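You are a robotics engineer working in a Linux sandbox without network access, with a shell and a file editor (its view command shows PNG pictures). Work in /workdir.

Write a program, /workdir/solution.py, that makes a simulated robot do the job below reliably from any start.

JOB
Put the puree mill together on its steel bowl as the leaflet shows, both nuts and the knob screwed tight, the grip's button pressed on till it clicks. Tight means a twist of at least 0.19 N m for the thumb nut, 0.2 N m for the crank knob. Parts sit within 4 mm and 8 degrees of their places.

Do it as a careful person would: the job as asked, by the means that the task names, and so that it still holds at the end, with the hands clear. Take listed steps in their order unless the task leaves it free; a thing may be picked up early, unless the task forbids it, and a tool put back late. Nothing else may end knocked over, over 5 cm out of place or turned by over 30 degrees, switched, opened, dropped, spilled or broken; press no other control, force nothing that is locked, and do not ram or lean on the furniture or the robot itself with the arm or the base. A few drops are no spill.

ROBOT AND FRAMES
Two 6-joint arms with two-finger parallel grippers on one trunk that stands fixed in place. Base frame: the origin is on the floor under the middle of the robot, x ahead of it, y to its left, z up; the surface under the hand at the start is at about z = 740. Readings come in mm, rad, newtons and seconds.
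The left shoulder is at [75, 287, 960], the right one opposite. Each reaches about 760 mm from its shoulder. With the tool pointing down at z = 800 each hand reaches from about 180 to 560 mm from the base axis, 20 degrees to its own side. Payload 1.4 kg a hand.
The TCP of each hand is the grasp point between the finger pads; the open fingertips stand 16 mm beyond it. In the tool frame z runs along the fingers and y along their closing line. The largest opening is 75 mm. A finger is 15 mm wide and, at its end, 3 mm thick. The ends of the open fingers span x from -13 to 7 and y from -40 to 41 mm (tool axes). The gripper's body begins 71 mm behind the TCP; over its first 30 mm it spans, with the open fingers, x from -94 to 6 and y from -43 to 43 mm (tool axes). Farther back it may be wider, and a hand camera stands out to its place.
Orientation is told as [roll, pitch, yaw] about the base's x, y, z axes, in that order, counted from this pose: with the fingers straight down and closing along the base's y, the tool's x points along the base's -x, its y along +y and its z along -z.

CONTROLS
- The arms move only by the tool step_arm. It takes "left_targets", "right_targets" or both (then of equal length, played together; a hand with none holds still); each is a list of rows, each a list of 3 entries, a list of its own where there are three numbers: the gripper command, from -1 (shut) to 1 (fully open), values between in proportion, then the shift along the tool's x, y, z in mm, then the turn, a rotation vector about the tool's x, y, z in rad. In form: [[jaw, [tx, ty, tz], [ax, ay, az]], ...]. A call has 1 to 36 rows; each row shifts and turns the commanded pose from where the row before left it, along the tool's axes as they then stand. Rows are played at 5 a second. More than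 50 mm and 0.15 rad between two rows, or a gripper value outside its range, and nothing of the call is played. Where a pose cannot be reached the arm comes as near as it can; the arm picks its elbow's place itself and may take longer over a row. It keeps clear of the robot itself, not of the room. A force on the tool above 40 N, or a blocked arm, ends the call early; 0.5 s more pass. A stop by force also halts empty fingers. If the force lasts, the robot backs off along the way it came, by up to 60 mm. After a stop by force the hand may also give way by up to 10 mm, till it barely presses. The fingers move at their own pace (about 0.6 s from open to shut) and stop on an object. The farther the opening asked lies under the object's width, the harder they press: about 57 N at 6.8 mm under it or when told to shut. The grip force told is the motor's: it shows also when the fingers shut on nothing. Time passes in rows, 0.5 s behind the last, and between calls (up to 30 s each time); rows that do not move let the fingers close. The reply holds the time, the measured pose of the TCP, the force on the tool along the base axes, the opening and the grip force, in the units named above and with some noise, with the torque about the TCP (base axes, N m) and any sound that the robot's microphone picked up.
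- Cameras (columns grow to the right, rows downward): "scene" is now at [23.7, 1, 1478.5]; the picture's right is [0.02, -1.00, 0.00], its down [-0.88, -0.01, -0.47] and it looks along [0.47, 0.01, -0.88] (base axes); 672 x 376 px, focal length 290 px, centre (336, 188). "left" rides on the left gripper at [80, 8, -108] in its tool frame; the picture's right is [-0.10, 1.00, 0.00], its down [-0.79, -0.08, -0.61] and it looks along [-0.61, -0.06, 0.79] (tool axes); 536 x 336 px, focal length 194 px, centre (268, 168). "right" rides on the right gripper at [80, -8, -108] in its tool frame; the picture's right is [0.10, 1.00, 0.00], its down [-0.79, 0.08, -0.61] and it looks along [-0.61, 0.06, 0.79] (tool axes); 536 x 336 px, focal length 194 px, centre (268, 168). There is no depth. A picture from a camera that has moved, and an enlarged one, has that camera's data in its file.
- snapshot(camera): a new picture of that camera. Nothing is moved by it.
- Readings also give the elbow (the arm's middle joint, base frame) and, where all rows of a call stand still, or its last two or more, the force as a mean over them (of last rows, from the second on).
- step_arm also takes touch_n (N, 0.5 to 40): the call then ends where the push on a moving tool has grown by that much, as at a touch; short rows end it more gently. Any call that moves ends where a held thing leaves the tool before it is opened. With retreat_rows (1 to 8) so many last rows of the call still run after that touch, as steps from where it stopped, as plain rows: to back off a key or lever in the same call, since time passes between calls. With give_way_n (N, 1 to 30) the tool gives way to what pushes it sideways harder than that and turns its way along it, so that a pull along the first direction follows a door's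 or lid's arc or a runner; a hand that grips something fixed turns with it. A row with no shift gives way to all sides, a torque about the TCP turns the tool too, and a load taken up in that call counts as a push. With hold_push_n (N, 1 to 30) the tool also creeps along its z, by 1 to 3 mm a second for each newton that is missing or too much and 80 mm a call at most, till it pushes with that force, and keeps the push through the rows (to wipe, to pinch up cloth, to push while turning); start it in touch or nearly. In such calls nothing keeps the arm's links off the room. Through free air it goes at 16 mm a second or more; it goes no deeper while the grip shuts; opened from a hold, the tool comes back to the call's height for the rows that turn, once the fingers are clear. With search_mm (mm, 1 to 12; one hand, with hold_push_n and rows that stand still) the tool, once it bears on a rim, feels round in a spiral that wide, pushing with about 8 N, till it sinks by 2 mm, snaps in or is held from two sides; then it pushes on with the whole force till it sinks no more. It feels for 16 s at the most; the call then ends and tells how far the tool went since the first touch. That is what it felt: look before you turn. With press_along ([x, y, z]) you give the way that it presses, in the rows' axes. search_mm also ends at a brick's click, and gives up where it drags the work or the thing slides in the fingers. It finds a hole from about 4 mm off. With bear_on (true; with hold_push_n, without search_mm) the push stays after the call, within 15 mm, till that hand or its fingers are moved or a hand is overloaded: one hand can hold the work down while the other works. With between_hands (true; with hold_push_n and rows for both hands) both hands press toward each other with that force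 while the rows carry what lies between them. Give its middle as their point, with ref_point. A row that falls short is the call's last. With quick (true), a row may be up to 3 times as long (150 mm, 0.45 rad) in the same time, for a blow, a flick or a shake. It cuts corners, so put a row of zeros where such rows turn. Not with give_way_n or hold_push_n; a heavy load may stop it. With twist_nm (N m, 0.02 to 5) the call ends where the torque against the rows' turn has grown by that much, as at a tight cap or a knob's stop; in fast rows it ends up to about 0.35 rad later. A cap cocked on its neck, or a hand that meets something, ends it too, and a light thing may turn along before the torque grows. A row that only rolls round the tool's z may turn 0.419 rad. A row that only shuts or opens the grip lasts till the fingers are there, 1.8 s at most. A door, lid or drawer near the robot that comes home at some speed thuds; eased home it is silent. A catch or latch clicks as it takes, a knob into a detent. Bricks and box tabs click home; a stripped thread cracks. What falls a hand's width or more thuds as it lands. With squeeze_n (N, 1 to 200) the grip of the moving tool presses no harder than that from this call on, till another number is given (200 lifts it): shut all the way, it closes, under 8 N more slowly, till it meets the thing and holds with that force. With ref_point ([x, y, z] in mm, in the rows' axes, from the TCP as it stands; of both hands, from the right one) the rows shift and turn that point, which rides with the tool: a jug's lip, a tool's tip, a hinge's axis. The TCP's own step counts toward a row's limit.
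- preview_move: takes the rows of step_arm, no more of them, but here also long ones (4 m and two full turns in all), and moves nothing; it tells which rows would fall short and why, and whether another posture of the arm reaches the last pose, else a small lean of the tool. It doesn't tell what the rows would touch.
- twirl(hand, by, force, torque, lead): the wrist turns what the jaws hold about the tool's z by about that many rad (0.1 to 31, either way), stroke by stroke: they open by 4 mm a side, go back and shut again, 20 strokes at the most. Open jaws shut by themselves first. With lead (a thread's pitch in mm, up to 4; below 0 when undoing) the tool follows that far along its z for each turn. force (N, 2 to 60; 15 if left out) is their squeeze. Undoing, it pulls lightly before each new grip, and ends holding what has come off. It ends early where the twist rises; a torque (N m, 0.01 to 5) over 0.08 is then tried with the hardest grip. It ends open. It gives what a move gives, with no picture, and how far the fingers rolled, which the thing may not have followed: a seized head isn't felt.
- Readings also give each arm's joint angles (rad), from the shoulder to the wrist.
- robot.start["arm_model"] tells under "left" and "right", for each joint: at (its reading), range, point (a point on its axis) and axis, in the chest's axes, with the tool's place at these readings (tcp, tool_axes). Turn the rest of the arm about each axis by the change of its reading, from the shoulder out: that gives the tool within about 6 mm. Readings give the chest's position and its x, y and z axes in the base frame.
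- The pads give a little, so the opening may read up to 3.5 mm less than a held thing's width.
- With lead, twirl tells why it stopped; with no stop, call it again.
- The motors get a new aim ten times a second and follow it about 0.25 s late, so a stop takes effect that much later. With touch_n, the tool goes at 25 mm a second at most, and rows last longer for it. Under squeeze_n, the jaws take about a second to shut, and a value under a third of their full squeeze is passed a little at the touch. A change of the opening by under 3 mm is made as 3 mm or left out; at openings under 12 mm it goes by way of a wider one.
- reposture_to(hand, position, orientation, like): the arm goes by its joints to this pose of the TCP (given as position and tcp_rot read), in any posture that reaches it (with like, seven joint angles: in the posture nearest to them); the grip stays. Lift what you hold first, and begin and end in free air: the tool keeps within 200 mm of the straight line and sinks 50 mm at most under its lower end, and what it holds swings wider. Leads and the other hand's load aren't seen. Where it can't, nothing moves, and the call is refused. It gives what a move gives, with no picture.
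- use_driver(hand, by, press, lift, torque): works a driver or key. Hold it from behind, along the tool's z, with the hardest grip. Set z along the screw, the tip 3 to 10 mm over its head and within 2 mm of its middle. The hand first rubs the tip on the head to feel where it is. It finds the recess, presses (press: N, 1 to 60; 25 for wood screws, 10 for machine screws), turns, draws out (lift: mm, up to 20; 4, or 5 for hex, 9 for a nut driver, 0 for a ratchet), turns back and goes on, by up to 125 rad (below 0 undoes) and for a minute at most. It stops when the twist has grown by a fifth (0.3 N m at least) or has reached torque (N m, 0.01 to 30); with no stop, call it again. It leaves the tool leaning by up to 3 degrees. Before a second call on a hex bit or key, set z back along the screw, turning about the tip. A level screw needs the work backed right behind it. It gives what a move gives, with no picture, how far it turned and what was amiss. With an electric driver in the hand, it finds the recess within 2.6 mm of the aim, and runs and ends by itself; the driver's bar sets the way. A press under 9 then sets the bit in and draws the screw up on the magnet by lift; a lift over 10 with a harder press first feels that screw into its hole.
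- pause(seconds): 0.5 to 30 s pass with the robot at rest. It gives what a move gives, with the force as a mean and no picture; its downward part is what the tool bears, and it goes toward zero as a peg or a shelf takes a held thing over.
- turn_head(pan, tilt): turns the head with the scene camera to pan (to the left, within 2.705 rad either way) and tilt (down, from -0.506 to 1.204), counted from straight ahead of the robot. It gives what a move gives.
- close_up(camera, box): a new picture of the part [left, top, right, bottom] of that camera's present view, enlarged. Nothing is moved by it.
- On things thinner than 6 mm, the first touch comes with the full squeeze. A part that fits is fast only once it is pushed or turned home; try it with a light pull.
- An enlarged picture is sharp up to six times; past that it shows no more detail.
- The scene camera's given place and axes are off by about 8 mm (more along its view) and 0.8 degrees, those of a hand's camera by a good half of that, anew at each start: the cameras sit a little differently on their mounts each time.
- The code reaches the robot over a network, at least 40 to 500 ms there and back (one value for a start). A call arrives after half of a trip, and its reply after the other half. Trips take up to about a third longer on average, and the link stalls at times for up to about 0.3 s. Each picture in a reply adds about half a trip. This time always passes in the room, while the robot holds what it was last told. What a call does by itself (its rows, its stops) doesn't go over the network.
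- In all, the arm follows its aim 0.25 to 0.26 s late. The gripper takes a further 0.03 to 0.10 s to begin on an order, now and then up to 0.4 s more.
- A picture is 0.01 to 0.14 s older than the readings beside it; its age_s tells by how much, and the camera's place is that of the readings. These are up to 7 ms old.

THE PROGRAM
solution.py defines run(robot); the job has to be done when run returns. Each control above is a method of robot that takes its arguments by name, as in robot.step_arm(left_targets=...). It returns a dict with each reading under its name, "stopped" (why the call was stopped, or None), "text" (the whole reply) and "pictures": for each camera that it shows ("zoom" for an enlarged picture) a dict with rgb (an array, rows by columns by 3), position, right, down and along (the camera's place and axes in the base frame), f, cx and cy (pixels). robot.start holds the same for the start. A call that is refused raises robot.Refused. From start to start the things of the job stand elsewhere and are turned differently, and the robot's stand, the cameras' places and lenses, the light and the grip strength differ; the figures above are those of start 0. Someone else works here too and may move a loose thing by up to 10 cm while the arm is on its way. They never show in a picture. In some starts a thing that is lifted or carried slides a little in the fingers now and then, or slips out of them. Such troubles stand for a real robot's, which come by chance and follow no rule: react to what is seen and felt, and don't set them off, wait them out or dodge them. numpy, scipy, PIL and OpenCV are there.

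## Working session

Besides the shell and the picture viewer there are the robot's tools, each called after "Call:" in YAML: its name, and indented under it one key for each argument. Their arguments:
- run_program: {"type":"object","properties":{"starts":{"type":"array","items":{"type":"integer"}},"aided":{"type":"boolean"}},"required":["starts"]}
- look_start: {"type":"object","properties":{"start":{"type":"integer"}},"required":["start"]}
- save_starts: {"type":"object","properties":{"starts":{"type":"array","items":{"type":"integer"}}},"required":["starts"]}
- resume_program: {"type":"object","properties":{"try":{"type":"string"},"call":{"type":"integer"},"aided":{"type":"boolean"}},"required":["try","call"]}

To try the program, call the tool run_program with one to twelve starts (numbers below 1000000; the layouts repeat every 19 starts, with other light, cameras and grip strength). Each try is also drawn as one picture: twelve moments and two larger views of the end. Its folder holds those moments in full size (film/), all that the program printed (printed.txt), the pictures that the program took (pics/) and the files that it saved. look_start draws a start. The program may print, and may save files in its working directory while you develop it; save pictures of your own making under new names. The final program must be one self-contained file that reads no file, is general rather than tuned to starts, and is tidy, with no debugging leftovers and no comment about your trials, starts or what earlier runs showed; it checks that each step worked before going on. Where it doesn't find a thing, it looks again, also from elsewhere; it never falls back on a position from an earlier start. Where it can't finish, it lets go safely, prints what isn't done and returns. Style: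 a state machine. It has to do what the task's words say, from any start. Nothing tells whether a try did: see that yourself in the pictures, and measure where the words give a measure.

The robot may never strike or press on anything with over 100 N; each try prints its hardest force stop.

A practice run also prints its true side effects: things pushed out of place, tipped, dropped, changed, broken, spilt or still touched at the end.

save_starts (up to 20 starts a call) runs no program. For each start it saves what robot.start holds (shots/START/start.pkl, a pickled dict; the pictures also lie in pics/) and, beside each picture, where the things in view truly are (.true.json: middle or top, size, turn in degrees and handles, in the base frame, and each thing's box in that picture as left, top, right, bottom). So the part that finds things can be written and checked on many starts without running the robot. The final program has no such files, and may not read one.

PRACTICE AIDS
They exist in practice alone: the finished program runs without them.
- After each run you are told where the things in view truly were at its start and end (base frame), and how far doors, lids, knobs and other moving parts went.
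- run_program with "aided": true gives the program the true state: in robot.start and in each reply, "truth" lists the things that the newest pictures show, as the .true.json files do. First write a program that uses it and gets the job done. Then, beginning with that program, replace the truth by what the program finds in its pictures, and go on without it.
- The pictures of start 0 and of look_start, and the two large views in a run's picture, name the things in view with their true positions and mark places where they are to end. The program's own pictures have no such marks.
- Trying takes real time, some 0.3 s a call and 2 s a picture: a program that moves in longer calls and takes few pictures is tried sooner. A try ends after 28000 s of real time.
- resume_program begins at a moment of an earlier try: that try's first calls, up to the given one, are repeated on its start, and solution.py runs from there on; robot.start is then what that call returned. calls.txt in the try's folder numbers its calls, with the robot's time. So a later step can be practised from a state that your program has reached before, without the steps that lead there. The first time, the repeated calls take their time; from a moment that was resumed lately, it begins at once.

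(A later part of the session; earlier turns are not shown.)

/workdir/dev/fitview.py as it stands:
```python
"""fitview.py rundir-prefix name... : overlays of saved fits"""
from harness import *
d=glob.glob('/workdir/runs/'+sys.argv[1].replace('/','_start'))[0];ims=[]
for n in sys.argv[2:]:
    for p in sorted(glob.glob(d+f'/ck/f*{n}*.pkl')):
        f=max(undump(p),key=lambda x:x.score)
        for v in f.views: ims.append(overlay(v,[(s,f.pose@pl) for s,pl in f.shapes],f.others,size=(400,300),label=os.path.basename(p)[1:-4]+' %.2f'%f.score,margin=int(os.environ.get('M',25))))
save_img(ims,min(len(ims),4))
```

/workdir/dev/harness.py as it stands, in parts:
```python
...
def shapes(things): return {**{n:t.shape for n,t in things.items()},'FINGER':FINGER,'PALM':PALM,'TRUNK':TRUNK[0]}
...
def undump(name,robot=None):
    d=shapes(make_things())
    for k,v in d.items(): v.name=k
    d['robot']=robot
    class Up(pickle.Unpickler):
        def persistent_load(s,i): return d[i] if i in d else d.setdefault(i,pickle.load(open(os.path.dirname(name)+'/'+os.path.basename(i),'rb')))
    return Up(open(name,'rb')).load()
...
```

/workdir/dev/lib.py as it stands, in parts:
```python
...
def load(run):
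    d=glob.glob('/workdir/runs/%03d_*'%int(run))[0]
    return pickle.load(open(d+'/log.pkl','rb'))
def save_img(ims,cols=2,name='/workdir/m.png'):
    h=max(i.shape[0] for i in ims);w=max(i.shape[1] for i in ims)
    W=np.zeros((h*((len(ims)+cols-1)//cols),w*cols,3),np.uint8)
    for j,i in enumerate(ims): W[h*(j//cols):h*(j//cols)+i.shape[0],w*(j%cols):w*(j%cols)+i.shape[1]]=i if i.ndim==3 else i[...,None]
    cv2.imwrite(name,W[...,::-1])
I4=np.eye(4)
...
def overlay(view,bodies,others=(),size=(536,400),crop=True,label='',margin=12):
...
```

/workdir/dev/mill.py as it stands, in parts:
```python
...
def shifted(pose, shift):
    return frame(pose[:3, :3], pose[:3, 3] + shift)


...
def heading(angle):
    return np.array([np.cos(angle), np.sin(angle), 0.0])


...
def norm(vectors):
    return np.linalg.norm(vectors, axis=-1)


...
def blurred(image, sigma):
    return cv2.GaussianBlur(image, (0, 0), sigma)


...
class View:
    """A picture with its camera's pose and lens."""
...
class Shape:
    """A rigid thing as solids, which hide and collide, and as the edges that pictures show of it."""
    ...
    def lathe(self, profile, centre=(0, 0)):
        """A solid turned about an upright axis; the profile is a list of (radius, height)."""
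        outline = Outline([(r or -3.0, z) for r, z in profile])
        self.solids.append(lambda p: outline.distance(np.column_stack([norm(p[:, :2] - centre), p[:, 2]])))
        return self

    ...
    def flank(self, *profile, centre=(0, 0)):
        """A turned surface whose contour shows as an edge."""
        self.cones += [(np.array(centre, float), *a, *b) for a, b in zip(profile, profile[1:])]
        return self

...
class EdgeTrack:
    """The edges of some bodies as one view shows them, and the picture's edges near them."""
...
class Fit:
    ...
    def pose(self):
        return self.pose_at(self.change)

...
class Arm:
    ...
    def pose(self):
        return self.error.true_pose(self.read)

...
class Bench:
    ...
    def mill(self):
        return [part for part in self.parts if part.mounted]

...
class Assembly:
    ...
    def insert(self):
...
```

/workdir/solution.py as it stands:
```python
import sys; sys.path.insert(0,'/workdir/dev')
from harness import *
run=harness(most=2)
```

```bash
cd /workdir && for r in 016 017 018 019 020; do echo "#### $r"; sed -n '4,30p' runs/${r}_start0/solution.py | cut -c1-170 | grep -v "^    def\|print(f" | head -14; cut -c1-230 runs/${r}_start0/printed.txt | head -12; done
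```

```text
#### 016
    b=restore(robot,12,'bar');box.append(b);L,R=b.arms;p=b.parts
    p['paddle'].pose=upright(*p['paddle'].pose[:3,3],54*DEG)
    part=p['bar'];H=p['hopper'].pose;part.pose=upright(265,206,754,-126*DEG)
    g,seat=choose(b,L,part,[H@upright(0,0,66,a) for a in(0,np.pi)],(0,12));pick(b,L,part,g)
    seat=hover(b,L,seat,50,p['hopper'],H[:3,3]+70*UP,100);T=seat@inverse(L.hold)
    settle(b,L,shifted(T,24*UP),.7,2);sink(L,shifted(T,-2*UP),step=1.);st(L,'down')
    release(b,L,seat,60);verify(b,L,part,seat)
    for A,name,x in((L,'first nut',86),):
        H=p['hopper'].pose;O=b.other(A)
        part=p[name];g,_=choose(b,A,part,None);pick(b,A,part,g);W=1.85
        seat=face(A,H@upright(x,0,72),-1.)
        seat=hover(b,A,seat,28,p['hopper'],seat[:3,3]+5*UP)
        A.move(*arc(A,seat,-1,W,28,20,.3),spin=.44,quick=True);A.look(b.table)
        settle(b,A,at_roll(A,seat,W,16),.6,3)
choose bar 12.2 [222.09  -0.54 767.     1.48   0.     0.     0.  ]
pick bar fit 0 [ 0.31 -1.33 -0.   -0.   -0.    0.22] 0.79
  settle grasp [-2.54 -2.05 -4.29 -0.11 -0.28  0.06] sag [-3.19 -1.06 -1.61  0.26 -0.1   0.25] 228
  settle grasp [-0.96  0.75 -1.08  0.08  0.23 -0.05] sag [-3.48 -0.07 -2.45  0.44  0.16  0.32] 194
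  closed l 463.4 true [248.75 187.91 765.92] read-cmd [-3.48  0.03 -2.45  0.44  0.16  0.32] F [ 0.2  0.6 -0.1] T [-0.06 -0.02  0.02] g 25.2 57.0
  lifted l 468.2 true [248.03 186.57 796.8 ] read-cmd [-5.18 -0.55 -2.66  0.45  0.48  0.04] F [-0.2  0.2  0.3] T [-0.03  0.03 -0.02] g 25.2 56.7
  held [0] 1 [-0.24  0.07 -0.34  0.3  -0.88  0.34] 0.64 347
  held [1] 1 [ 1.26  0.85 -0.02  0.63  0.    0.15] 0.83 455
  held [0, 1] 1 [-0.11 -0.01 -0.58  0.91 -0.2   0.48] 0.73 814
  host [0] 2 [0.09 0.02 0.  ] [ 0.01 -0.06 -0.06] 0.74 453
  host [1] 2 [-0.18 -0.03 -0.  ] [-0.02 -0.    0.02] 0.62 959
  host [0, 1] 2 [ 0.04  0.14 -0.19] [-0.03 -0.03  0.06] 0.66 1373
#### 017
    b=restore(robot,14,'pulled');box.append(b);L,R=b.arms;p=b.parts
    A=L;O=R;part=p['first nut'];W=1.8;z=5.5
    seat=p['hopper'].pose@upright(86,0,72)
    A.move(at_roll(A,seat,-W,6),pace=4);d=spy(b,A,'down')
    if d and not(d['disc']['centre'][2]>800 and d['first nut']['centre'][2]>880): return
    for i in range(9):
        A.opening=42;A.play([A.command]);spy(b,A,'open')
        if i==0: A.hold[0,3]=0;A.held=None
        A.move(*arc(A,seat,-W,W,z,z,.4),spin=.44,quick=True)
        f=peek(b,A,part,seat,i,z);z=f.pose[2,3]-seat[2,3];seat=shifted(seat,(f.pose[:3,3]-seat[:3,3])*(1,1,0));b.seat,b.z=seat,z
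        checkpoint(b,f's{i}')
        if f.score<.4 or z<.8: return
        A.opening=23.5;A.play([A.command]);spy(b,A,'shut')
        rs=np.linspace(W,-W,6)
down    571.6 w5.9 [-5.2 -2.4 -3.4 -0.   0.3 -0. ] 24.6 57.1 bow 355 7 777 -111 0|hop 354 7 842 84 0|dis 355 8 821 106 0|pad 354 8 854 53 0|bar 354 8 869 83 0|fir 364 92 885 -167 0
open    572.8 w2.1 [-5.7 -1.3 -4.2 -0.1  0.4  0.1] 41.7 0.1 bow 355 7 777 -111 0|hop 354 7 842 84 0|dis 355 8 820 106 0|pad 354 8 854 53 0|bar 354 8 869 83 0|fir 364 93 885 -167 0
peek 0 0 [-0.47 -0.07  5.7  -0.36  0.2   0.  ] 0.81 hand [-1.11 -1.01 24.11] prederr [ 0.03  0.03 -1.4   0.2   0.08  0.14] True roll 1.8 [([354.0, 7.0, 842.0], 84.0, 0), ([364.0, 93.0, 885.0], -167.0, 0)]
== checkpoint s0 call 312
shut    577.8 w3.4 [-6.7 -1.8 -3.7  0.3  0.1 -0.2] 25.2 15.0 bow 355 7 777 -111 0|hop 354 7 842 84 0|dis 355 8 820 106 0|pad 354 8 854 53 0|bar 354 8 869 84 0|fir 363 93 885 -167 0
fwd0    579.3 w7.4 [-5.9 -1.1 -3.   0.1  0.   0.4] 25.2 15.8 bow 355 7 777 -111 0|hop 355 8 842 84 0|dis 356 8 820 107 0|pad 356 8 854 54 0|bar 356 8 869 84 0|fir 364 93 884 154 0
fwd0    580.7 w7.9 [-4.9  0.5 -2.8  0.1  0.   0.7] 24.9 15.2 bow 355 7 777 -111 0|hop 355 8 842 84 0|dis 356 8 820 107 0|pad 356 8 854 54 0|bar 356 8 869 84 0|fir 364 93 884 113 0
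fwd0    582.3 w9.1 [-3.8 -0.1 -2.8  0.2  0.   0.7] 24.9 15.2 bow 355 7 777 -111 0|hop 355 8 842 83 0|dis 356 8 820 106 0|pad 357 8 854 53 0|bar 356 8 869 83 0|fir 365 93 884 72 0
fwd0    583.6 w7.4 [-3.5  0.2 -3.9  0.5 -0.   0.4] 24.9 15.6 bow 355 7 777 -111 0|hop 355 8 842 83 0|dis 356 8 820 106 0|pad 356 8 854 53 0|bar 356 8 869 83 0|fir 365 93 884 31 0
fwd0    585.0 w8.3 [-3.5  0.2 -4.9  0.6 -0.1  0.7] 24.9 15.5 bow 355 7 777 -111 0|hop 355 8 842 83 0|dis 356 8 820 106 0|pad 356 8 854 53 0|bar 356 8 869 83 0|fir 365 93 884 -9 0
open    586.2 w2.5 [-4.   0.1 -4.3  0.4 -0.1  0.3] 42.0 0.0 bow 355 7 777 -111 0|hop 355 8 842 83 0|dis 356 8 820 106 0|pad 356 8 854 53 0|bar 356 8 869 83 0|fir 365 93 884 -9 0
peek 1 1 [ 1.14  0.47  5.11 -0.32  0.23  0.  ] 0.8 hand [-1.12 -2.8  26.77] prederr [-0.58 -0.59  0.27  0.02 -0.02 -0.36] True roll 1.8 [([355.0, 8.0, 842.0], 83.0, 0), ([365.0, 93.0, 884.0], -9.0, 0)]
#### 018
    b=restore(robot,14,'pulled');box.append(b);L,R=b.arms;p=b.parts
    A=L;O=R;part=p['first nut'];W=1.8;z=5.5
    seat=p['hopper'].pose@upright(86,0,72)
    A.move(at_roll(A,seat,-W,6),pace=4);d=spy(b,A,'down')
    A.opening=42;A.play([A.command]);A.hold[0,3]=0;A.held=None
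    A.move(*arc(A,seat,-W,W,z,z,.4),spin=.44,quick=True)
    f=peek(b,A,part,seat,0,z);seat=shifted(seat,(f.pose[:3,3]-seat[:3,3])*(1,1,0))
    A.opening=23.5;A.play([A.command]);d=spy(b,A,'shut')
    S=dict(seat=seat,n=np.array(d['first nut']['centre']) if d else 0,roll=W)
        d=spy(b,A,tag)
        if d:
            if d['hopper']['tilt']>5: raise SystemError
            dn=(np.array(d['first nut']['centre'])-S['n'])*(1,1,0)
            if norm(dn)>3.5: S['seat']=shifted(S['seat'],dn);S['n']=S['n']+dn
down    571.6 w5.0 [-5.4 -2.4 -3.4  0.   0.3  0. ] 24.6 57.2 bow 355 7 777 -111 0|hop 354 7 842 84 0|dis 355 8 821 106 0|pad 354 8 854 53 0|bar 354 8 869 83 0|fir 364 92 885 -167 0
peek 0 0 [-0.32  0.03  5.63 -0.29  0.23  0.  ] 0.81 hand [-1.27 -0.92 24.45] prederr [-0.43 -0.31 -1.35  0.1   0.12 -0.09] True roll 1.8 [([354.0, 7.0, 842.0], 84.0, 0), ([364.0, 93.0, 885.0], -167.0, 0)]
shut    577.8 w2.0 [-5.7 -0.7 -3.3  0.4  0.2  0.1] 25.2 16.0 bow 355 7 777 -111 0|hop 354 8 842 84 0|dis 355 8 820 106 0|pad 354 8 854 53 0|bar 354 8 869 84 0|fir 363 93 885 -167 0
rockA   581.8 w14.7 [-3.6 -1.1 -3.6  0.5  0.1 -0.2] 24.9 15.4 bow 355 7 777 -111 0|hop 355 8 842 83 0|dis 356 8 820 105 0|pad 355 8 854 53 0|bar 355 8 869 83 0|fir 365 93 885 -166 0
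rockA   585.8 w16.8 [-4.6 -4.  -5.  -0.  -0.  -0.6] 24.6 13.7 bow 359 1 777 -110 0|hop 359 2 842 87 0|dis 358 2 821 116 0|pad 357 3 854 59 0|bar 358 2 869 87 0|fir 364 88 885 -157 0
rockA   589.8 w15.0 [-6.3 -0.5 -4.7  0.7  0.5 -0.5] 24.6 13.6 bow 359 1 777 -110 0|hop 359 1 842 87 0|dis 357 2 821 116 0|pad 357 2 854 59 0|bar 358 2 869 87 0|fir 363 87 885 -157 0
rockA   593.8 w16.7 [-6.9  0.5 -5.1  0.7  0.7 -0.4] 24.6 13.7 bow 359 1 777 -110 0|hop 358 2 842 87 0|dis 357 2 820 116 0|pad 357 2 854 59 0|bar 357 2 869 87 0|fir 362 88 885 -158 0
rockA   597.8 w14.5 [-5.9 -0.6 -5.5  0.7  0.5 -0.5] 24.6 13.7 bow 358 -1 777 -110 0|hop 358 0 842 87 0|dis 359 1 820 116 0|pad 359 1 854 62 0|bar 359 1 879 87 6|fir 363 86 885 -158 0
wigA    602.0 w12.2 [-4.8 -1.6 -5.   0.5  0.4 -0. ] 24.6 14.3 bow 358 -1 777 -110 0|hop 359 0 842 86 0|dis 360 0 821 116 0|pad 360 1 854 61 0|bar 360 0 879 87 5|fir 364 85 885 -157 0
wigA    606.2 w12.8 [-5.5 -0.8 -5.3  0.5  0.4 -0. ] 24.6 13.2 bow 358 -1 777 -110 0|hop 358 0 842 86 0|dis 359 0 821 116 0|pad 359 1 854 61 0|bar 359 1 869 86 0|fir 364 86 885 -157 0
wigA    610.4 w13.4 [-5.2 -1.  -4.9  0.5  0.4  0.1] 24.6 13.6 bow 358 -1 777 -110 0|hop 358 0 842 86 0|dis 359 0 821 116 0|pad 359 1 854 61 0|bar 359 0 869 86 0|fir 364 86 885 -157 0
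wigA    614.6 w13.2 [-5.2 -1.5 -4.8  0.7  0.4 -0. ] 24.6 13.0 bow 358 -1 777 -110 0|hop 359 0 842 86 0|dis 359 0 820 116 0|pad 360 0 854 61 0|bar 359 0 869 86 0|fir 365 86 885 -157 0
#### 019
    b=restore(robot,14,'pulled');box.append(b);L,R=b.arms;p=b.parts
    A=L;O=R;part=p['first nut'];W=1.8;z=5.5
    seat=p['hopper'].pose@upright(86,0,72)
    A.move(at_roll(A,seat,-W,6),pace=4);d=spy(b,A,'down')
    A.opening=42;A.play([A.command]);A.hold[0,3]=0;A.held=None
    A.move(*arc(A,seat,-W,W,z,z,.4),spin=.44,quick=True)
    f=peek(b,A,part,seat,0,z);seat=shifted(seat,(f.pose[:3,3]-seat[:3,3])*(1,1,0))
    A.opening=0;A.play([A.command],squeeze_n=4);d=spy(b,A,'shut')
    S=dict(seat=seat,n=np.array(d['first nut']['centre']) if d else 0,roll=W)
        d=spy(b,A,tag)
        if d:
            if d['hopper']['tilt']>5: raise SystemError
            dn=(np.array(d['first nut']['centre'])-S['n'])*(1,1,0)
            if norm(dn)>3.5: S['seat']=shifted(S['seat'],dn);S['n']=S['n']+dn
down    571.7 w4.2 [-5.5 -2.5 -3.7  0.1  0.3  0. ] 24.6 57.2 bow 355 7 777 -111 0|hop 354 7 842 84 0|dis 354 8 821 106 0|pad 354 8 854 53 0|bar 354 8 869 83 0|fir 364 93 885 -167 0
peek 0 0 [-0.41 -0.02  5.66 -0.32  0.17  0.  ] 0.81 hand [-1.41 -0.86 24.14] prederr [ 0.02  0.17 -1.06  0.11 -0.01  0.07] True roll 1.8 [([354.0, 7.0, 842.0], 84.0, 0), ([364.0, 93.0, 885.0], -167.0, 0)]
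shut    578.9 w2.7 [-6.9 -0.9 -3.6  0.5  0.3 -0.1] 25.2 5.2 bow 355 7 777 -111 0|hop 354 8 842 84 0|dis 354 8 820 106 0|pad 354 8 854 53 0|bar 354 8 869 84 0|fir 363 93 885 -167 0
rockA   582.9 w13.4 [-5.4 -0.7 -3.4  0.5  0.1 -0.5] 25.5 5.8 bow 355 7 777 -111 0|hop 354 8 842 84 0|dis 355 8 820 106 0|pad 354 8 854 53 0|bar 355 8 869 84 0|fir 363 93 885 -166 0
rockA   584.0 w4.0 [0. 0. 0. 0. 0. 0.] 16.2 0.0 bow 375 -29 777 -107 0|hop 375 -29 849 100 17|dis 371 -31 828 115 17|pad 379 -26 860 91 16|bar 382 -24 874 100 17|fir 370 62 880 -144 17 stopped in row 3 (left hand): the held thing 
#### 020
    b=restore(robot,14,'pulled');box.append(b);L,R=b.arms;p=b.parts
    A=L;O=R;part=p['first nut'];W=1.8;z=5.5
    seat=p['hopper'].pose@upright(86,0,72)
    A.move(at_roll(A,seat,-W,6),pace=4);d=spy(b,A,'down')
    A.opening=42;A.play([A.command]);A.hold[0,3]=0;A.held=None
    A.move(*arc(A,seat,-W,W,z,z,.4),spin=.44,quick=True)
    f=peek(b,A,part,seat,0,z);seat=shifted(seat,(f.pose[:3,3]-seat[:3,3])*(1,1,0))
    H=shifted(p['hopper'].pose,(-.7,0,0));G=H@tool_pose((-88,0,59),0,42*DEG)@frame(position=(0,0,-14))
    print('slack',O.slack(G));O.opening=50;O.move(shifted(G,30*UP));O.look(b.table);settle(b,O,G,1,2);O.opening=0;O.play([O.command]*2);brief(O,'holder')
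    A.opening=23.5;A.play([A.command]);d=spy(b,A,'shut')
    S=dict(seat=seat,n=np.array(d['first nut']['centre']) if d else 0,roll=W)
        d=spy(b,A,tag)
        if d:
            if d['hopper']['tilt']>5: raise SystemError
down    571.6 w4.6 [-5.4 -2.4 -3.4  0.   0.3  0. ] 24.6 57.2 bow 355 7 777 -111 0|hop 354 7 842 84 0|dis 355 8 821 106 0|pad 354 8 854 53 0|bar 354 8 869 83 0|fir 364 92 885 -167 0
peek 0 0 [-0.42 -0.1   5.69 -0.34  0.17  0.  ] 0.81 hand [-1.7  -1.53 24.1 ] prederr [-0.77 -0.7  -1.41  0.11  0.03 -0.14] True roll 1.8 [([354.0, 7.0, 842.0], 84.0, 0), ([364.0, 93.0, 885.0], -167.0, 0)]
slack 0.914514508604662
  settle  [ 4.08  2.22  1.38  0.55 -0.43  0.07] sag [ 1.5   1.34  0.37  0.22 -0.59  0.08] 242
  settle  [-2.68 -1.51 -1.81 -0.15  0.27  0.1 ] sag [-0.66 -0.24 -1.28  0.05 -0.29  0.27] 255
holder   589.6 r-c [-0.26 -0.34 -0.68  0.11 -0.29  0.15] F [-0.2  0.2 -0.3] T [ 0.06 -0.15  0.04] t6 -0.114 g 29.4 57.0
shut    590.6 w3.4 [-5.7 -1.5 -3.7  0.3  0.1 -0.1] 25.2 16.1 bow 355 7 777 -111 0|hop 354 7 842 83 0|dis 354 8 821 106 0|pad 354 8 854 53 0|bar 354 8 869 83 0|fir 364 93 885 -167 0
rockA   594.6 w12.8 [-6.3 -3.1 -3.6  0.4  0.4 -0.7] 25.2 16.1 bow 355 7 777 -111 0|hop 354 7 842 83 0|dis 354 8 821 106 0|pad 354 8 854 53 0|bar 354 8 869 83 0|fir 364 93 885 -167 0
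rockA   598.6 w12.1 [-5.6 -1.6 -4.1  0.3  0.3 -0.4] 25.2 15.9 bow 355 7 777 -111 0|hop 354 7 842 83 0|dis 354 8 821 106 0|pad 354 8 854 53 0|bar 354 8 869 83 0|fir 364 93 885 -166 0
rockA   602.6 w11.8 [-6.1 -2.9 -3.3  0.3  0.  -0.7] 24.9 15.7 bow 355 7 777 -111 0|hop 354 7 842 83 0|dis 354 8 821 106 0|pad 354 8 854 53 0|bar 354 8 869 83 0|fir 364 93 885 -165 0
rockA   606.6 w12.6 [-5.4 -1.6 -3.7  0.4  0.  -0.6] 24.9 15.4 bow 355 7 777 -111 0|hop 354 7 842 83 0|dis 354 8 821 106 0|pad 354 8 854 53 0|bar 354 8 869 83 0|fir 364 93 885 -164 0
rockA   610.6 w12.0 [-5.4 -1.6 -4.   0.7  0.2 -0.3] 24.9 14.9 bow 355 7 777 -111 0|hop 354 7 842 83 0|dis 354 8 821 106 0|pad 354 8 854 53 0|bar 354 8 869 83 0|fir 364 93 885 -162 0
```

```bash
cd /workdir && cat > /tmp/a.py <<'E'
import pickle,glob,numpy as np
np.set_printoptions(precision=1,suppress=True,linewidth=200)
for d in sorted(glob.glob('runs/028*')+glob.glob('runs/033*')):
    L=pickle.load(open(d+'/log.pkl','rb'));F=[]
    for n,name,k,r in L:
        if name=='step_arm':
            h='left' if 'left_targets' in k else 'right';rows=k[h+'_targets']
            if len(rows)>=3 and 0<np.linalg.norm(rows[-1][1])<.5 and 0.3<np.linalg.norm(rows[-2][1])<1: F.append([n,*r[h+'_ft_force'],r[h+'_gripper_width']])
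    F=np.array(F);h=np.linalg.norm(F[:,1:3],axis=1)
    print(d,len(F),np.percentile(h,[50,90,100]),np.percentile(F[:,3],[0,10,50,90,100]),[f for f in F if np.linalg.norm(f[1:4])>5])
E
python3 /tmp/a.py; cat dev/mock.py | head -80; cat dev/mocks.sh dev/tr.sh dev/ed.py
```

```text
runs/028_start22 2 [1.3 1.6 1.7] [-0.3 -0.3 -0.2 -0.2 -0.2] []
runs/028_start25 57 [ 1.   2.6 12.7] [-4.7 -1.3  0.   0.5  1.5] [array([ 69. , -12.7,  -0.5,   0.5,  44.9]), array([171. , -10.1,   1.8,  -1.3,  28.1])]
runs/028_start32 30 [1.  2.  6.8] [-4.4 -1.8 -0.2  0.9  1.5] [array([84. , -6.7, -1.3,  0.1, 27.8])]
runs/028_start38 29 [1.6 6.3 9.1] [-4.4 -1.9 -0.5  0.5  0.9] [array([50. ,  2.1,  5.3, -0.2, 41.6]), array([64. , -5.6,  6.8, -0.3, 27.2]), array([73. , -1.9,  4.7, -4.4,  5.5]), array([86. , -8.9,  1.8, -1.2, 27.4]), array([94. , -0.7,  4.6, -2.5,  2.7]), array([117. ,  -8.5,  -1.7,   0.5,  28.1]), array([129. ,  -3.6,  -3. ,  -1.8,  11.1])]
runs/033_start22 6 [0.6 1.5 2. ] [-0.3 -0.1  0.3  0.8  1.1] []
runs/033_start25 52 [ 0.9  2.3 15.5] [-6.3 -1.3 -0.2  1.  19.4] [array([86. ,  3.6, -3.4, -6.3,  4.3]), array([306. ,  -0.9,  -8.6,  10.9,  50.1]), array([308. ,  -2.4, -15.3,  19.4,  50.3])]
runs/033_start29 6 [1.2 1.5 1.8] [-2.5 -1.6 -0.7  0.3  0.9] []
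runs/033_start38 12 [0.9 2.9 2.9] [-1.2 -1.  -0.2  0.8  1.2] []
from lib import *
class MockRobot:
    class Refused(Exception): pass
    def __init__(s,start):
        s.start=start;s.r={k:v for k,v in start.items() if k not in('pictures','truth')};s.r.update(text='',stopped=None,heard='click');s.n=0;s.calls=0
        s.T={h:frame(Rotation.from_euler('xyz',start[h+'_tcp_rot']).as_matrix()@TOOL_DOWN,start[h+'_position']) for h in SIDES}
    def out(s):
        s.calls+=1
        for h,T in s.T.items(): s.r[h+'_position']=T[:3,3].copy();s.r[h+'_tcp_rot']=Rotation.from_matrix(T[:3,:3]@TOOL_DOWN).as_euler('xyz')
        return dict(s.r)
    def step_arm(s,**k):
        for h in SIDES:
            rows=k.get(h+'_targets',[])
            assert len(rows)<=36
            for j,t,a in rows:
                assert norm(np.array(t))<=50*(3 if k.get('quick') else 1) and norm(np.array(a))<=.15*(3 if k.get('quick') else 1)
                s.T[h]=s.T[h]@frame(turn(a),t);s.r[h+'_gripper_width']=max(12,(j+1)*37.5);s.r['time']+=.2;s.r[h+'_wrist_torque']=[0,0,.6 if j==-1 else .1]
        s.n+='twist_nm' in k;s.r['stopped']='twist' if 'twist_nm' in k and s.n%10==0 else None
        s.r['time']=round(s.r['time']+.7,1)
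        return s.out()
    def __getattr__(s,n): return lambda **k:s.out()
class FakeFit:
    def __init__(s,shapes,guess,views,spread,others=()): s.pose=s.guess=guess;s.change=np.zeros(6);s.score=.7;s.seen=300
fake=types.SimpleNamespace(matched=([1],[1]),pose=I4)
mill.Fit=FakeFit;Arm.look=lambda *a:fake;mill.close_up=lambda *a,**k:fake;Arm.grips=lambda *a:True;mill.trace=lambda *a:0
Bench.picture_scene=Bench.survey=lambda s:None
_wd=mill.work_down
def wd(b,arm,seat): _wd(b,arm,seat);arm.move(seat@inverse(arm.hold));return True
mill.work_down=wd
def make(s):
    m=MockRobot(pickle.load(open('/workdir/shots/0/start.pkl','rb')));A=Assembly(m);b=A.bench
    poses,b.top,arms=pickle.load(open(f'/workdir/dev/lay{s}.pkl','rb'))
    for n,p in poses.items(): b.things[n].pose=p if p is not None else upright(412,-78)
    for a,x in zip(b.arms,arms): a.mount,a.error.samples,a.error.weights=x;a.move(tool_pose((260,400*SIDES[a.side],1000)))
    return A
out=[]
def say(t):
    if 'in place' not in t and 'tightened' not in t and 'click' not in t and 'assembled' not in t: out.append(t[:70])
mill.print=say;Assembly.MOST_SETBACKS=1
_nt=Plan.next_transfer
def nt(p):
    m,mount=_nt(p);k=m.arm.kinematics;lean=round(-k.to_polar(m.part.pose@m.grasp)[5]/DEG)
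    if not mount or m.cost>LIM: out.append(f"{m.arm.side[0].upper()}:{m.part.name.replace('left ','l').replace('right ','r')}{'' if mount else '>'+'%d,%d'%tuple(m.goal[:2,3])}"+(f"(c{m.cost:.0f} l{lean} r{k.roll(m.part.pose@m.grasp):.1f},{k.roll(m.goal@m.grasp):.1f})" if m.cost>LIM else ''))
    return m,mount
Plan.next_transfer=nt;LIM=float(os.environ.get('LIM',7))
if __name__=='__main__':
    for s in map(int,sys.argv[1:]):
        out.clear();A=make(s);t=time.time();A.run(State.CHOOSE)
        print(s,f'cpu{time.time()-t:.0f} t{A.robot.r["time"]:.0f}',A.plan and A.plan.station[:2,3],*out,flush=True)
cd /workdir/dev; python3 mock.py 20 21 22 23 24 25 26 27 28 29 > a.txt 2>&1 & python3 mock.py 30 31 32 33 34 35 36 37 38 > b.txt 2>&1; wait; cat a.txt b.txt | sed -E 's/ [LR]:[a-z]+>[-0-9,]+/./g; s/ cpu[0-9]+//; s/\[[^]]*\]//' | tr '\n' ';'
# tr.sh 033/22 from to
awk -v a=$2 -v b=$3 '$1>=a && $1<=b' /workdir/runs/$(echo $1 | sed 's,/,_start,')/trace.txt | grep -v "likely\|find \|fingers${4:+\\|$4}" | sed -E 's/ +/ /g; s/\[ /[/g' | cut -c1-200
def sub(p,*pairs):
    import glob
    p=glob.glob('/workdir/src/%s*'%p)[0];s=open(p).read()
    for a,b in pairs:
        assert s.count(a)==1,(p,a,s.count(a))
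        s=s.replace(a,b)
    open(p,'w').write(s)
def between(p,a,b,new):
    import glob
    p=glob.glob('/workdir/src/%s*'%p)[0];s=open(p).read()
    assert s.count(a)==1,(a,s.count(a));i=s.index(a);j=s.index(b,i+1) if b else len(s)
    open(p,'w').write(s[:i]+new+s[j:])
```

```bash
cd /workdir && cat runs/028*/trace.txt runs/033*/trace.txt | grep settle | sed 's/.*\[//; s/\]//' | awk '{d=sqrt($1*$1+$2*$2+$3*$3); if(d>3.5) print d,$0}' | sort -n | tail -14; cat runs/028*/trace.txt runs/033*/trace.txt | grep -c settle; python3 dev/fitview.py 033/22 grip
```

```text
3.50943  2.   -0.69  2.8  -0.   -0.01 -0.  
3.61018 -2.05  0.1  -2.97  0.    0.    0.  
4.16214 -2.28 -0.29 -3.47 -0.    0.01  0.  
5.88719  2.45  0.82  5.29  0.   -0.01  0.  
19.5284   1.19 -15.56  11.74  -0.04  -0.01  -0.05
19.5535   1.86 -15.77  11.41  -0.03   0.01  -0.04
102
```

View /workdir/m.png

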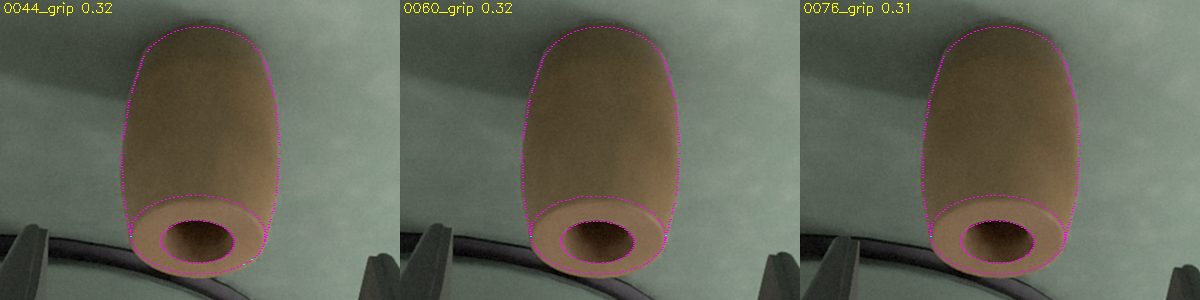

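```bash
cd /workdir && cat > /tmp/a.py <<'E'
import sys;sys.path.insert(0,'/workdir/dev')
from lib import *
for d in sorted(glob.glob('runs/02[456]*')+glob.glob('runs/033*')):
    out={}
    for f in sorted(glob.glob(d+'/pics/*.png'))[:40]:
        j=json.load(open(f[:-4]+'.json'));im=cv2.imread(f)
        kind=('S' if j['position'][2]>1400 else 'L' if j['position'][1]>0 else 'R')+('z' if 'zoom' in f else 'w')
        s=blurred(im.astype(np.float32),.7);sl=norm(s[:,2:]-s[:,:-2])
        out.setdefault(kind,[]).append((np.percentile(sl,40),np.median(s)))
    print(d[5:],' '.join(f'{k}:{np.median(v,axis=0)[0]:.1f}/{np.median(v,axis=0)[1]:.0f}' for k,v in sorted(out.items())))
E
python3 /tmp/a.py
```

```text
024_start20 Lw:1.8/95 Lz:1.4/81 Rw:2.2/93 Rz:1.8/73 Sw:1.7/101 Sz:1.6/97
024_start21 Lw:1.8/108 Lz:1.5/95 Rw:2.9/97 Rz:2.5/78 Sw:1.8/110 Sz:1.7/108
024_start22 Lw:2.2/100 Lz:1.9/91 Rw:1.9/99 Rz:1.5/77 Sw:1.4/99 Sz:1.3/99
024_start23 Lw:1.8/102 Lz:1.4/87 Rw:1.5/86 Rz:1.2/79 Sw:1.8/87 Sz:1.7/88
025_start24 Lw:2.8/125 Lz:2.5/100 Rw:1.6/119 Rz:1.2/97 Sw:1.4/120 Sz:1.2/125
025_start25 Lw:2.0/93 Lz:1.7/92 Rw:2.6/90 Rz:2.3/72 Sw:1.6/100 Sz:1.4/97
025_start26 Lw:2.0/104 Lz:1.5/88 Rw:2.2/89 Rz:1.8/75 Sw:1.2/101 Sz:1.3/94
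025_start27 Lw:1.6/114 Lz:1.1/102 Rw:2.9/105 Rz:2.4/79 Sw:1.8/106 Sz:1.7/110
025_start28 Lw:2.8/117 Lz:2.4/105 Rw:2.8/131 Rz:2.4/111 Sw:2.3/108 Sz:2.1/111
025_start29 Lw:1.9/108 Lz:1.5/100 Rw:1.4/77 Rz:1.0/66 Sw:2.2/109 Sz:2.1/102
025_start30 Lw:2.7/111 Lz:2.4/94 Rw:2.1/109 Rz:1.6/91 Sw:1.9/119 Sz:1.8/118
025_start31 Lw:1.5/84 Lz:1.2/72 Rw:2.2/91 Rz:1.7/72 Sw:2.4/112 Sz:2.3/116
025_start32 Lw:1.6/112 Lz:1.1/101 Rw:1.8/95 Rz:1.3/77 Sw:2.2/111 Sz:2.1/107
025_start33 Lw:2.0/80 Lz:1.8/84 Rw:2.9/101 Rz:2.6/84 Sw:1.4/96 Sz:1.3/101
025_start34 Lw:1.7/103 Lz:1.4/102 Rw:1.5/105 Rz:1.2/90 Sw:1.6/96 Sz:1.5/103
025_start35 Lw:2.1/138 Lz:1.5/104 Rw:1.6/127 Rz:1.2/108 Sw:2.4/114 Sz:2.1/111
026_start36 Lw:1.6/82 Lz:1.4/69 Rw:2.6/88 Rz:2.4/78 Sw:1.9/37 Sz:1.8/34
026_start37 Lw:2.5/104 Lz:2.1/85 Rw:1.7/94 Rz:1.3/73 Sw:1.3/99 Sz:1.0/100
026_start38 Lw:2.4/125 Lz:1.8/97 Rw:2.8/111 Rz:2.6/102 Sw:1.1/92 Sz:1.0/89
033_start22 Lw:2.2/100 Lz:1.9/91 Rw:1.8/95 Rz:1.3/72 Sw:1.4/101 Sz:1.3/98
033_start25 Lw:1.9/88 Lz:1.7/85 Rw:2.5/91 Rz:2.3/71 Sw:1.6/100 Sz:1.4/97
033_start29 Lw:1.8/107 Lz:1.5/99 Rw:1.4/75 Rz:1.1/57 Sw:2.2/111 Sz:2.1/102
033_start38 Lw:2.5/119 Lz:1.8/88 Rw:2.5/102 Rz:2.4/87 Sw:1.1/94 Sz:1.0/89
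```

```bash
cd /workdir && cat > /tmp/a.py <<'E'
import sys;sys.path.insert(0,'/workdir/dev')
from harness import *
files=sorted(glob.glob('runs/033*/ck/f*.pkl')+glob.glob('runs/028*/ck/f*.pkl'))
cur={}
def grain(v):
    if 'g' not in v.__dict__: s=v.smooth;v.g=np.percentile(norm(s[:,2:]-s[:,:-2]),40)
    return v.g
_scan=EdgeTrack.scan
def scan(t,*a): cur['g']=grain(t.view);return _scan(t,*a)
EdgeTrack.scan=scan
_em=View.edge_maps
def em(v,*a): cur['g']=grain(v);return _em(v,*a)
View.edge_maps=em
V={'a':lambda b:2+.03*b,'b':lambda b:cur['g']+.015*b,'c':lambda b:.6*cur['g']+.03*b}
def es(slope,b): r=(slope/cur['f'](b))**2;return r/(1+r)
mill.edge_strength=es
res={}
for f in files:
    if 'hold' in f: continue
    x=undump(f)[0]
    if x.pose[2,3]>770 or x.seen<50: continue
    row=[]
    for k in V:
        cur['f']=V[k]
        for v in x.views: v.edge_cache={}
        sp=np.array([7,7,0,0,0,x.spread[5]])
        good=Fit(x.shapes,x.pose,x.views,x.spread,x.others).score
        bad=max(Fit(x.shapes,shifted(x.pose,28*heading(a)),x.views,sp,x.others).score for a in (0,2,4))
        row+=[good,bad]
    res.setdefault(x.shapes[0][0].name,[]).append(row)
for n,r in res.items():
    r=np.array(r);print(n,len(r),' | '.join(f'{r[:,2*i].min():.2f} {np.median(r[:,2*i]):.2f} vs {np.median(r[:,2*i+1]):.2f} {r[:,2*i+1].max():.2f}' for i in range(len(V))))
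E
time python3 /tmp/a.py
```

```text
right nut 4 0.74 0.76 vs 0.13 0.24 | 0.78 0.80 vs 0.13 0.16 | 0.78 0.80 vs 0.12 0.15
left nut 4 0.07 0.76 vs 0.10 0.21 | 0.09 0.80 vs 0.13 0.22 | 0.09 0.80 vs 0.11 0.25
crank 4 0.50 0.59 vs 0.20 0.24 | 0.53 0.64 vs 0.23 0.27 | 0.52 0.63 vs 0.22 0.26
knob 2 0.70 0.71 vs 0.15 0.18 | 0.72 0.73 vs 0.16 0.19 | 0.74 0.75 vs 0.17 0.18
bowl 12 0.39 0.59 vs 0.18 0.41 | 0.40 0.61 vs 0.17 0.25 | 0.40 0.61 vs 0.16 0.24
hopper 4 0.72 0.75 vs 0.20 0.23 | 0.74 0.77 vs 0.21 0.25 | 0.73 0.76 vs 0.21 0.24
disc 4 0.56 0.62 vs 0.18 0.19 | 0.58 0.64 vs 0.19 0.21 | 0.57 0.64 vs 0.19 0.20
paddle 4 0.53 0.54 vs 0.15 0.15 | 0.57 0.58 vs 0.16 0.17 | 0.55 0.57 vs 0.16 0.16
spring 4 0.35 0.41 vs 0.12 0.15 | 0.38 0.45 vs 0.13 0.18 | 0.38 0.42 vs 0.13 0.18
collar 3 0.64 0.65 vs 0.08 0.11 | 0.66 0.66 vs 0.10 0.12 | 0.68 0.68 vs 0.10 0.11
bar 3 0.88 0.88 vs 0.46 0.52 | 0.89 0.90 vs 0.49 0.54 | 0.89 0.90 vs 0.47 0.53
grip 3 0.31 0.31 vs 0.07 0.10 | 0.32 0.34 vs 0.10 0.14 | 0.32 0.34 vs 0.10 0.14
real	2m31.555s
user	2m29.321s
sys	0m0.284s
```

```bash
cd /workdir && cat > /tmp/b.py <<'E'
import sys;sys.path.insert(0,'/workdir/dev')
from harness import *
x=undump('runs/033_start22/ck/f0044_grip.pkl')[0];v=x.views[0]
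print(x.pose[:3,3],v.pose[:3,3],v.f/norm(v.pose[:3,3]-x.pose[:3,3]))
ims=[overlay(v,[(x.shapes[0][0],x.pose)],size=(600,800),margin=6)]
for name,barrel,rings in [('n',[(9.9, 0), (11.5, 8.5), (12.1, 17), (11.5, 25.5), (9.9, 34)],[(9.9,34),(9.9,0),(5.35,34)])]:
    s=Shape().lathe([(5.35, 0), *barrel, (5.35, 34)]).rings(*rings).flank(*barrel)
    f=Fit([(s,I4)],x.pose,x.views,x.spread,x.others);print(f.score,f.pose[:3,3]);ims.append(overlay(v,[(s,f.pose)],size=(600,800),margin=6))
save_img(ims)
E
python3 /tmp/b.py
```

```text
[ 400.68 -107.05  740.  ] [ 284.88 -178.74  869.46] 5.671823574266193
0.46646230432340174 [ 400.64 -107.06  740.  ]
```

View /workdir/m.png

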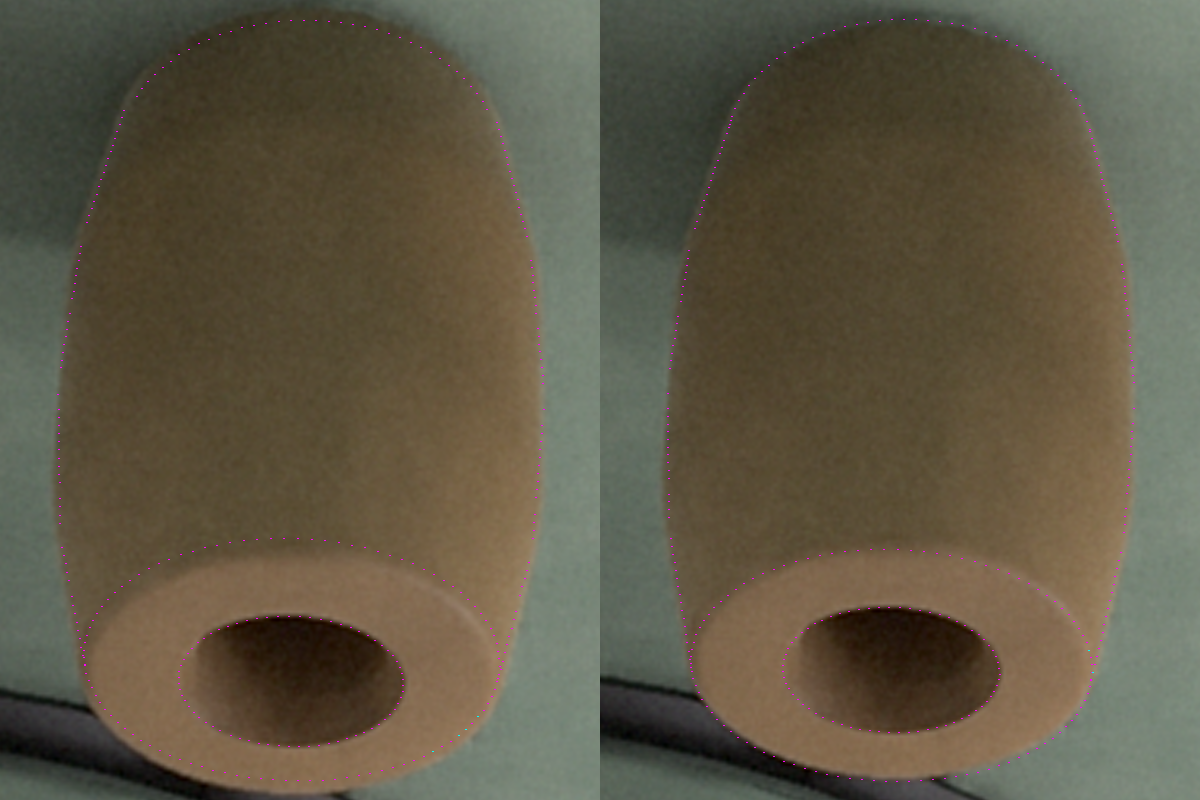

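```bash
cd /workdir && cat > /tmp/b.py <<'E'
import sys;sys.path.insert(0,'/workdir/dev')
from harness import *
x=undump('runs/033_start22/ck/f0044_grip.pkl')[0];v=x.views[0];R=[]
for r0,r1,z in itertools.product((9.6,9.8,10),(11.8,12),(8,10,12)):
    barrel=[(r0,0),(r1,z),(r1,34-z),(r0,34)]
    s=Shape().lathe([(5.35, 0), *barrel, (5.35, 34)]).rings((r0,34),(r0,0),(5.35,34)).flank(*barrel)
    R.append((round(Fit([(s,I4)],x.pose,x.views,x.spread,x.others).score,2),r0,r1,z))
print(sorted(R)[-5:])
E
python3 /tmp/b.py
```

```text
[(np.float64(0.53), 9.8, 11.8, 8), (np.float64(0.55), 9.6, 12, 8), (np.float64(0.56), 9.8, 12, 10), (np.float64(0.57), 9.6, 11.8, 8), (np.float64(0.57), 9.6, 12, 10)]
```

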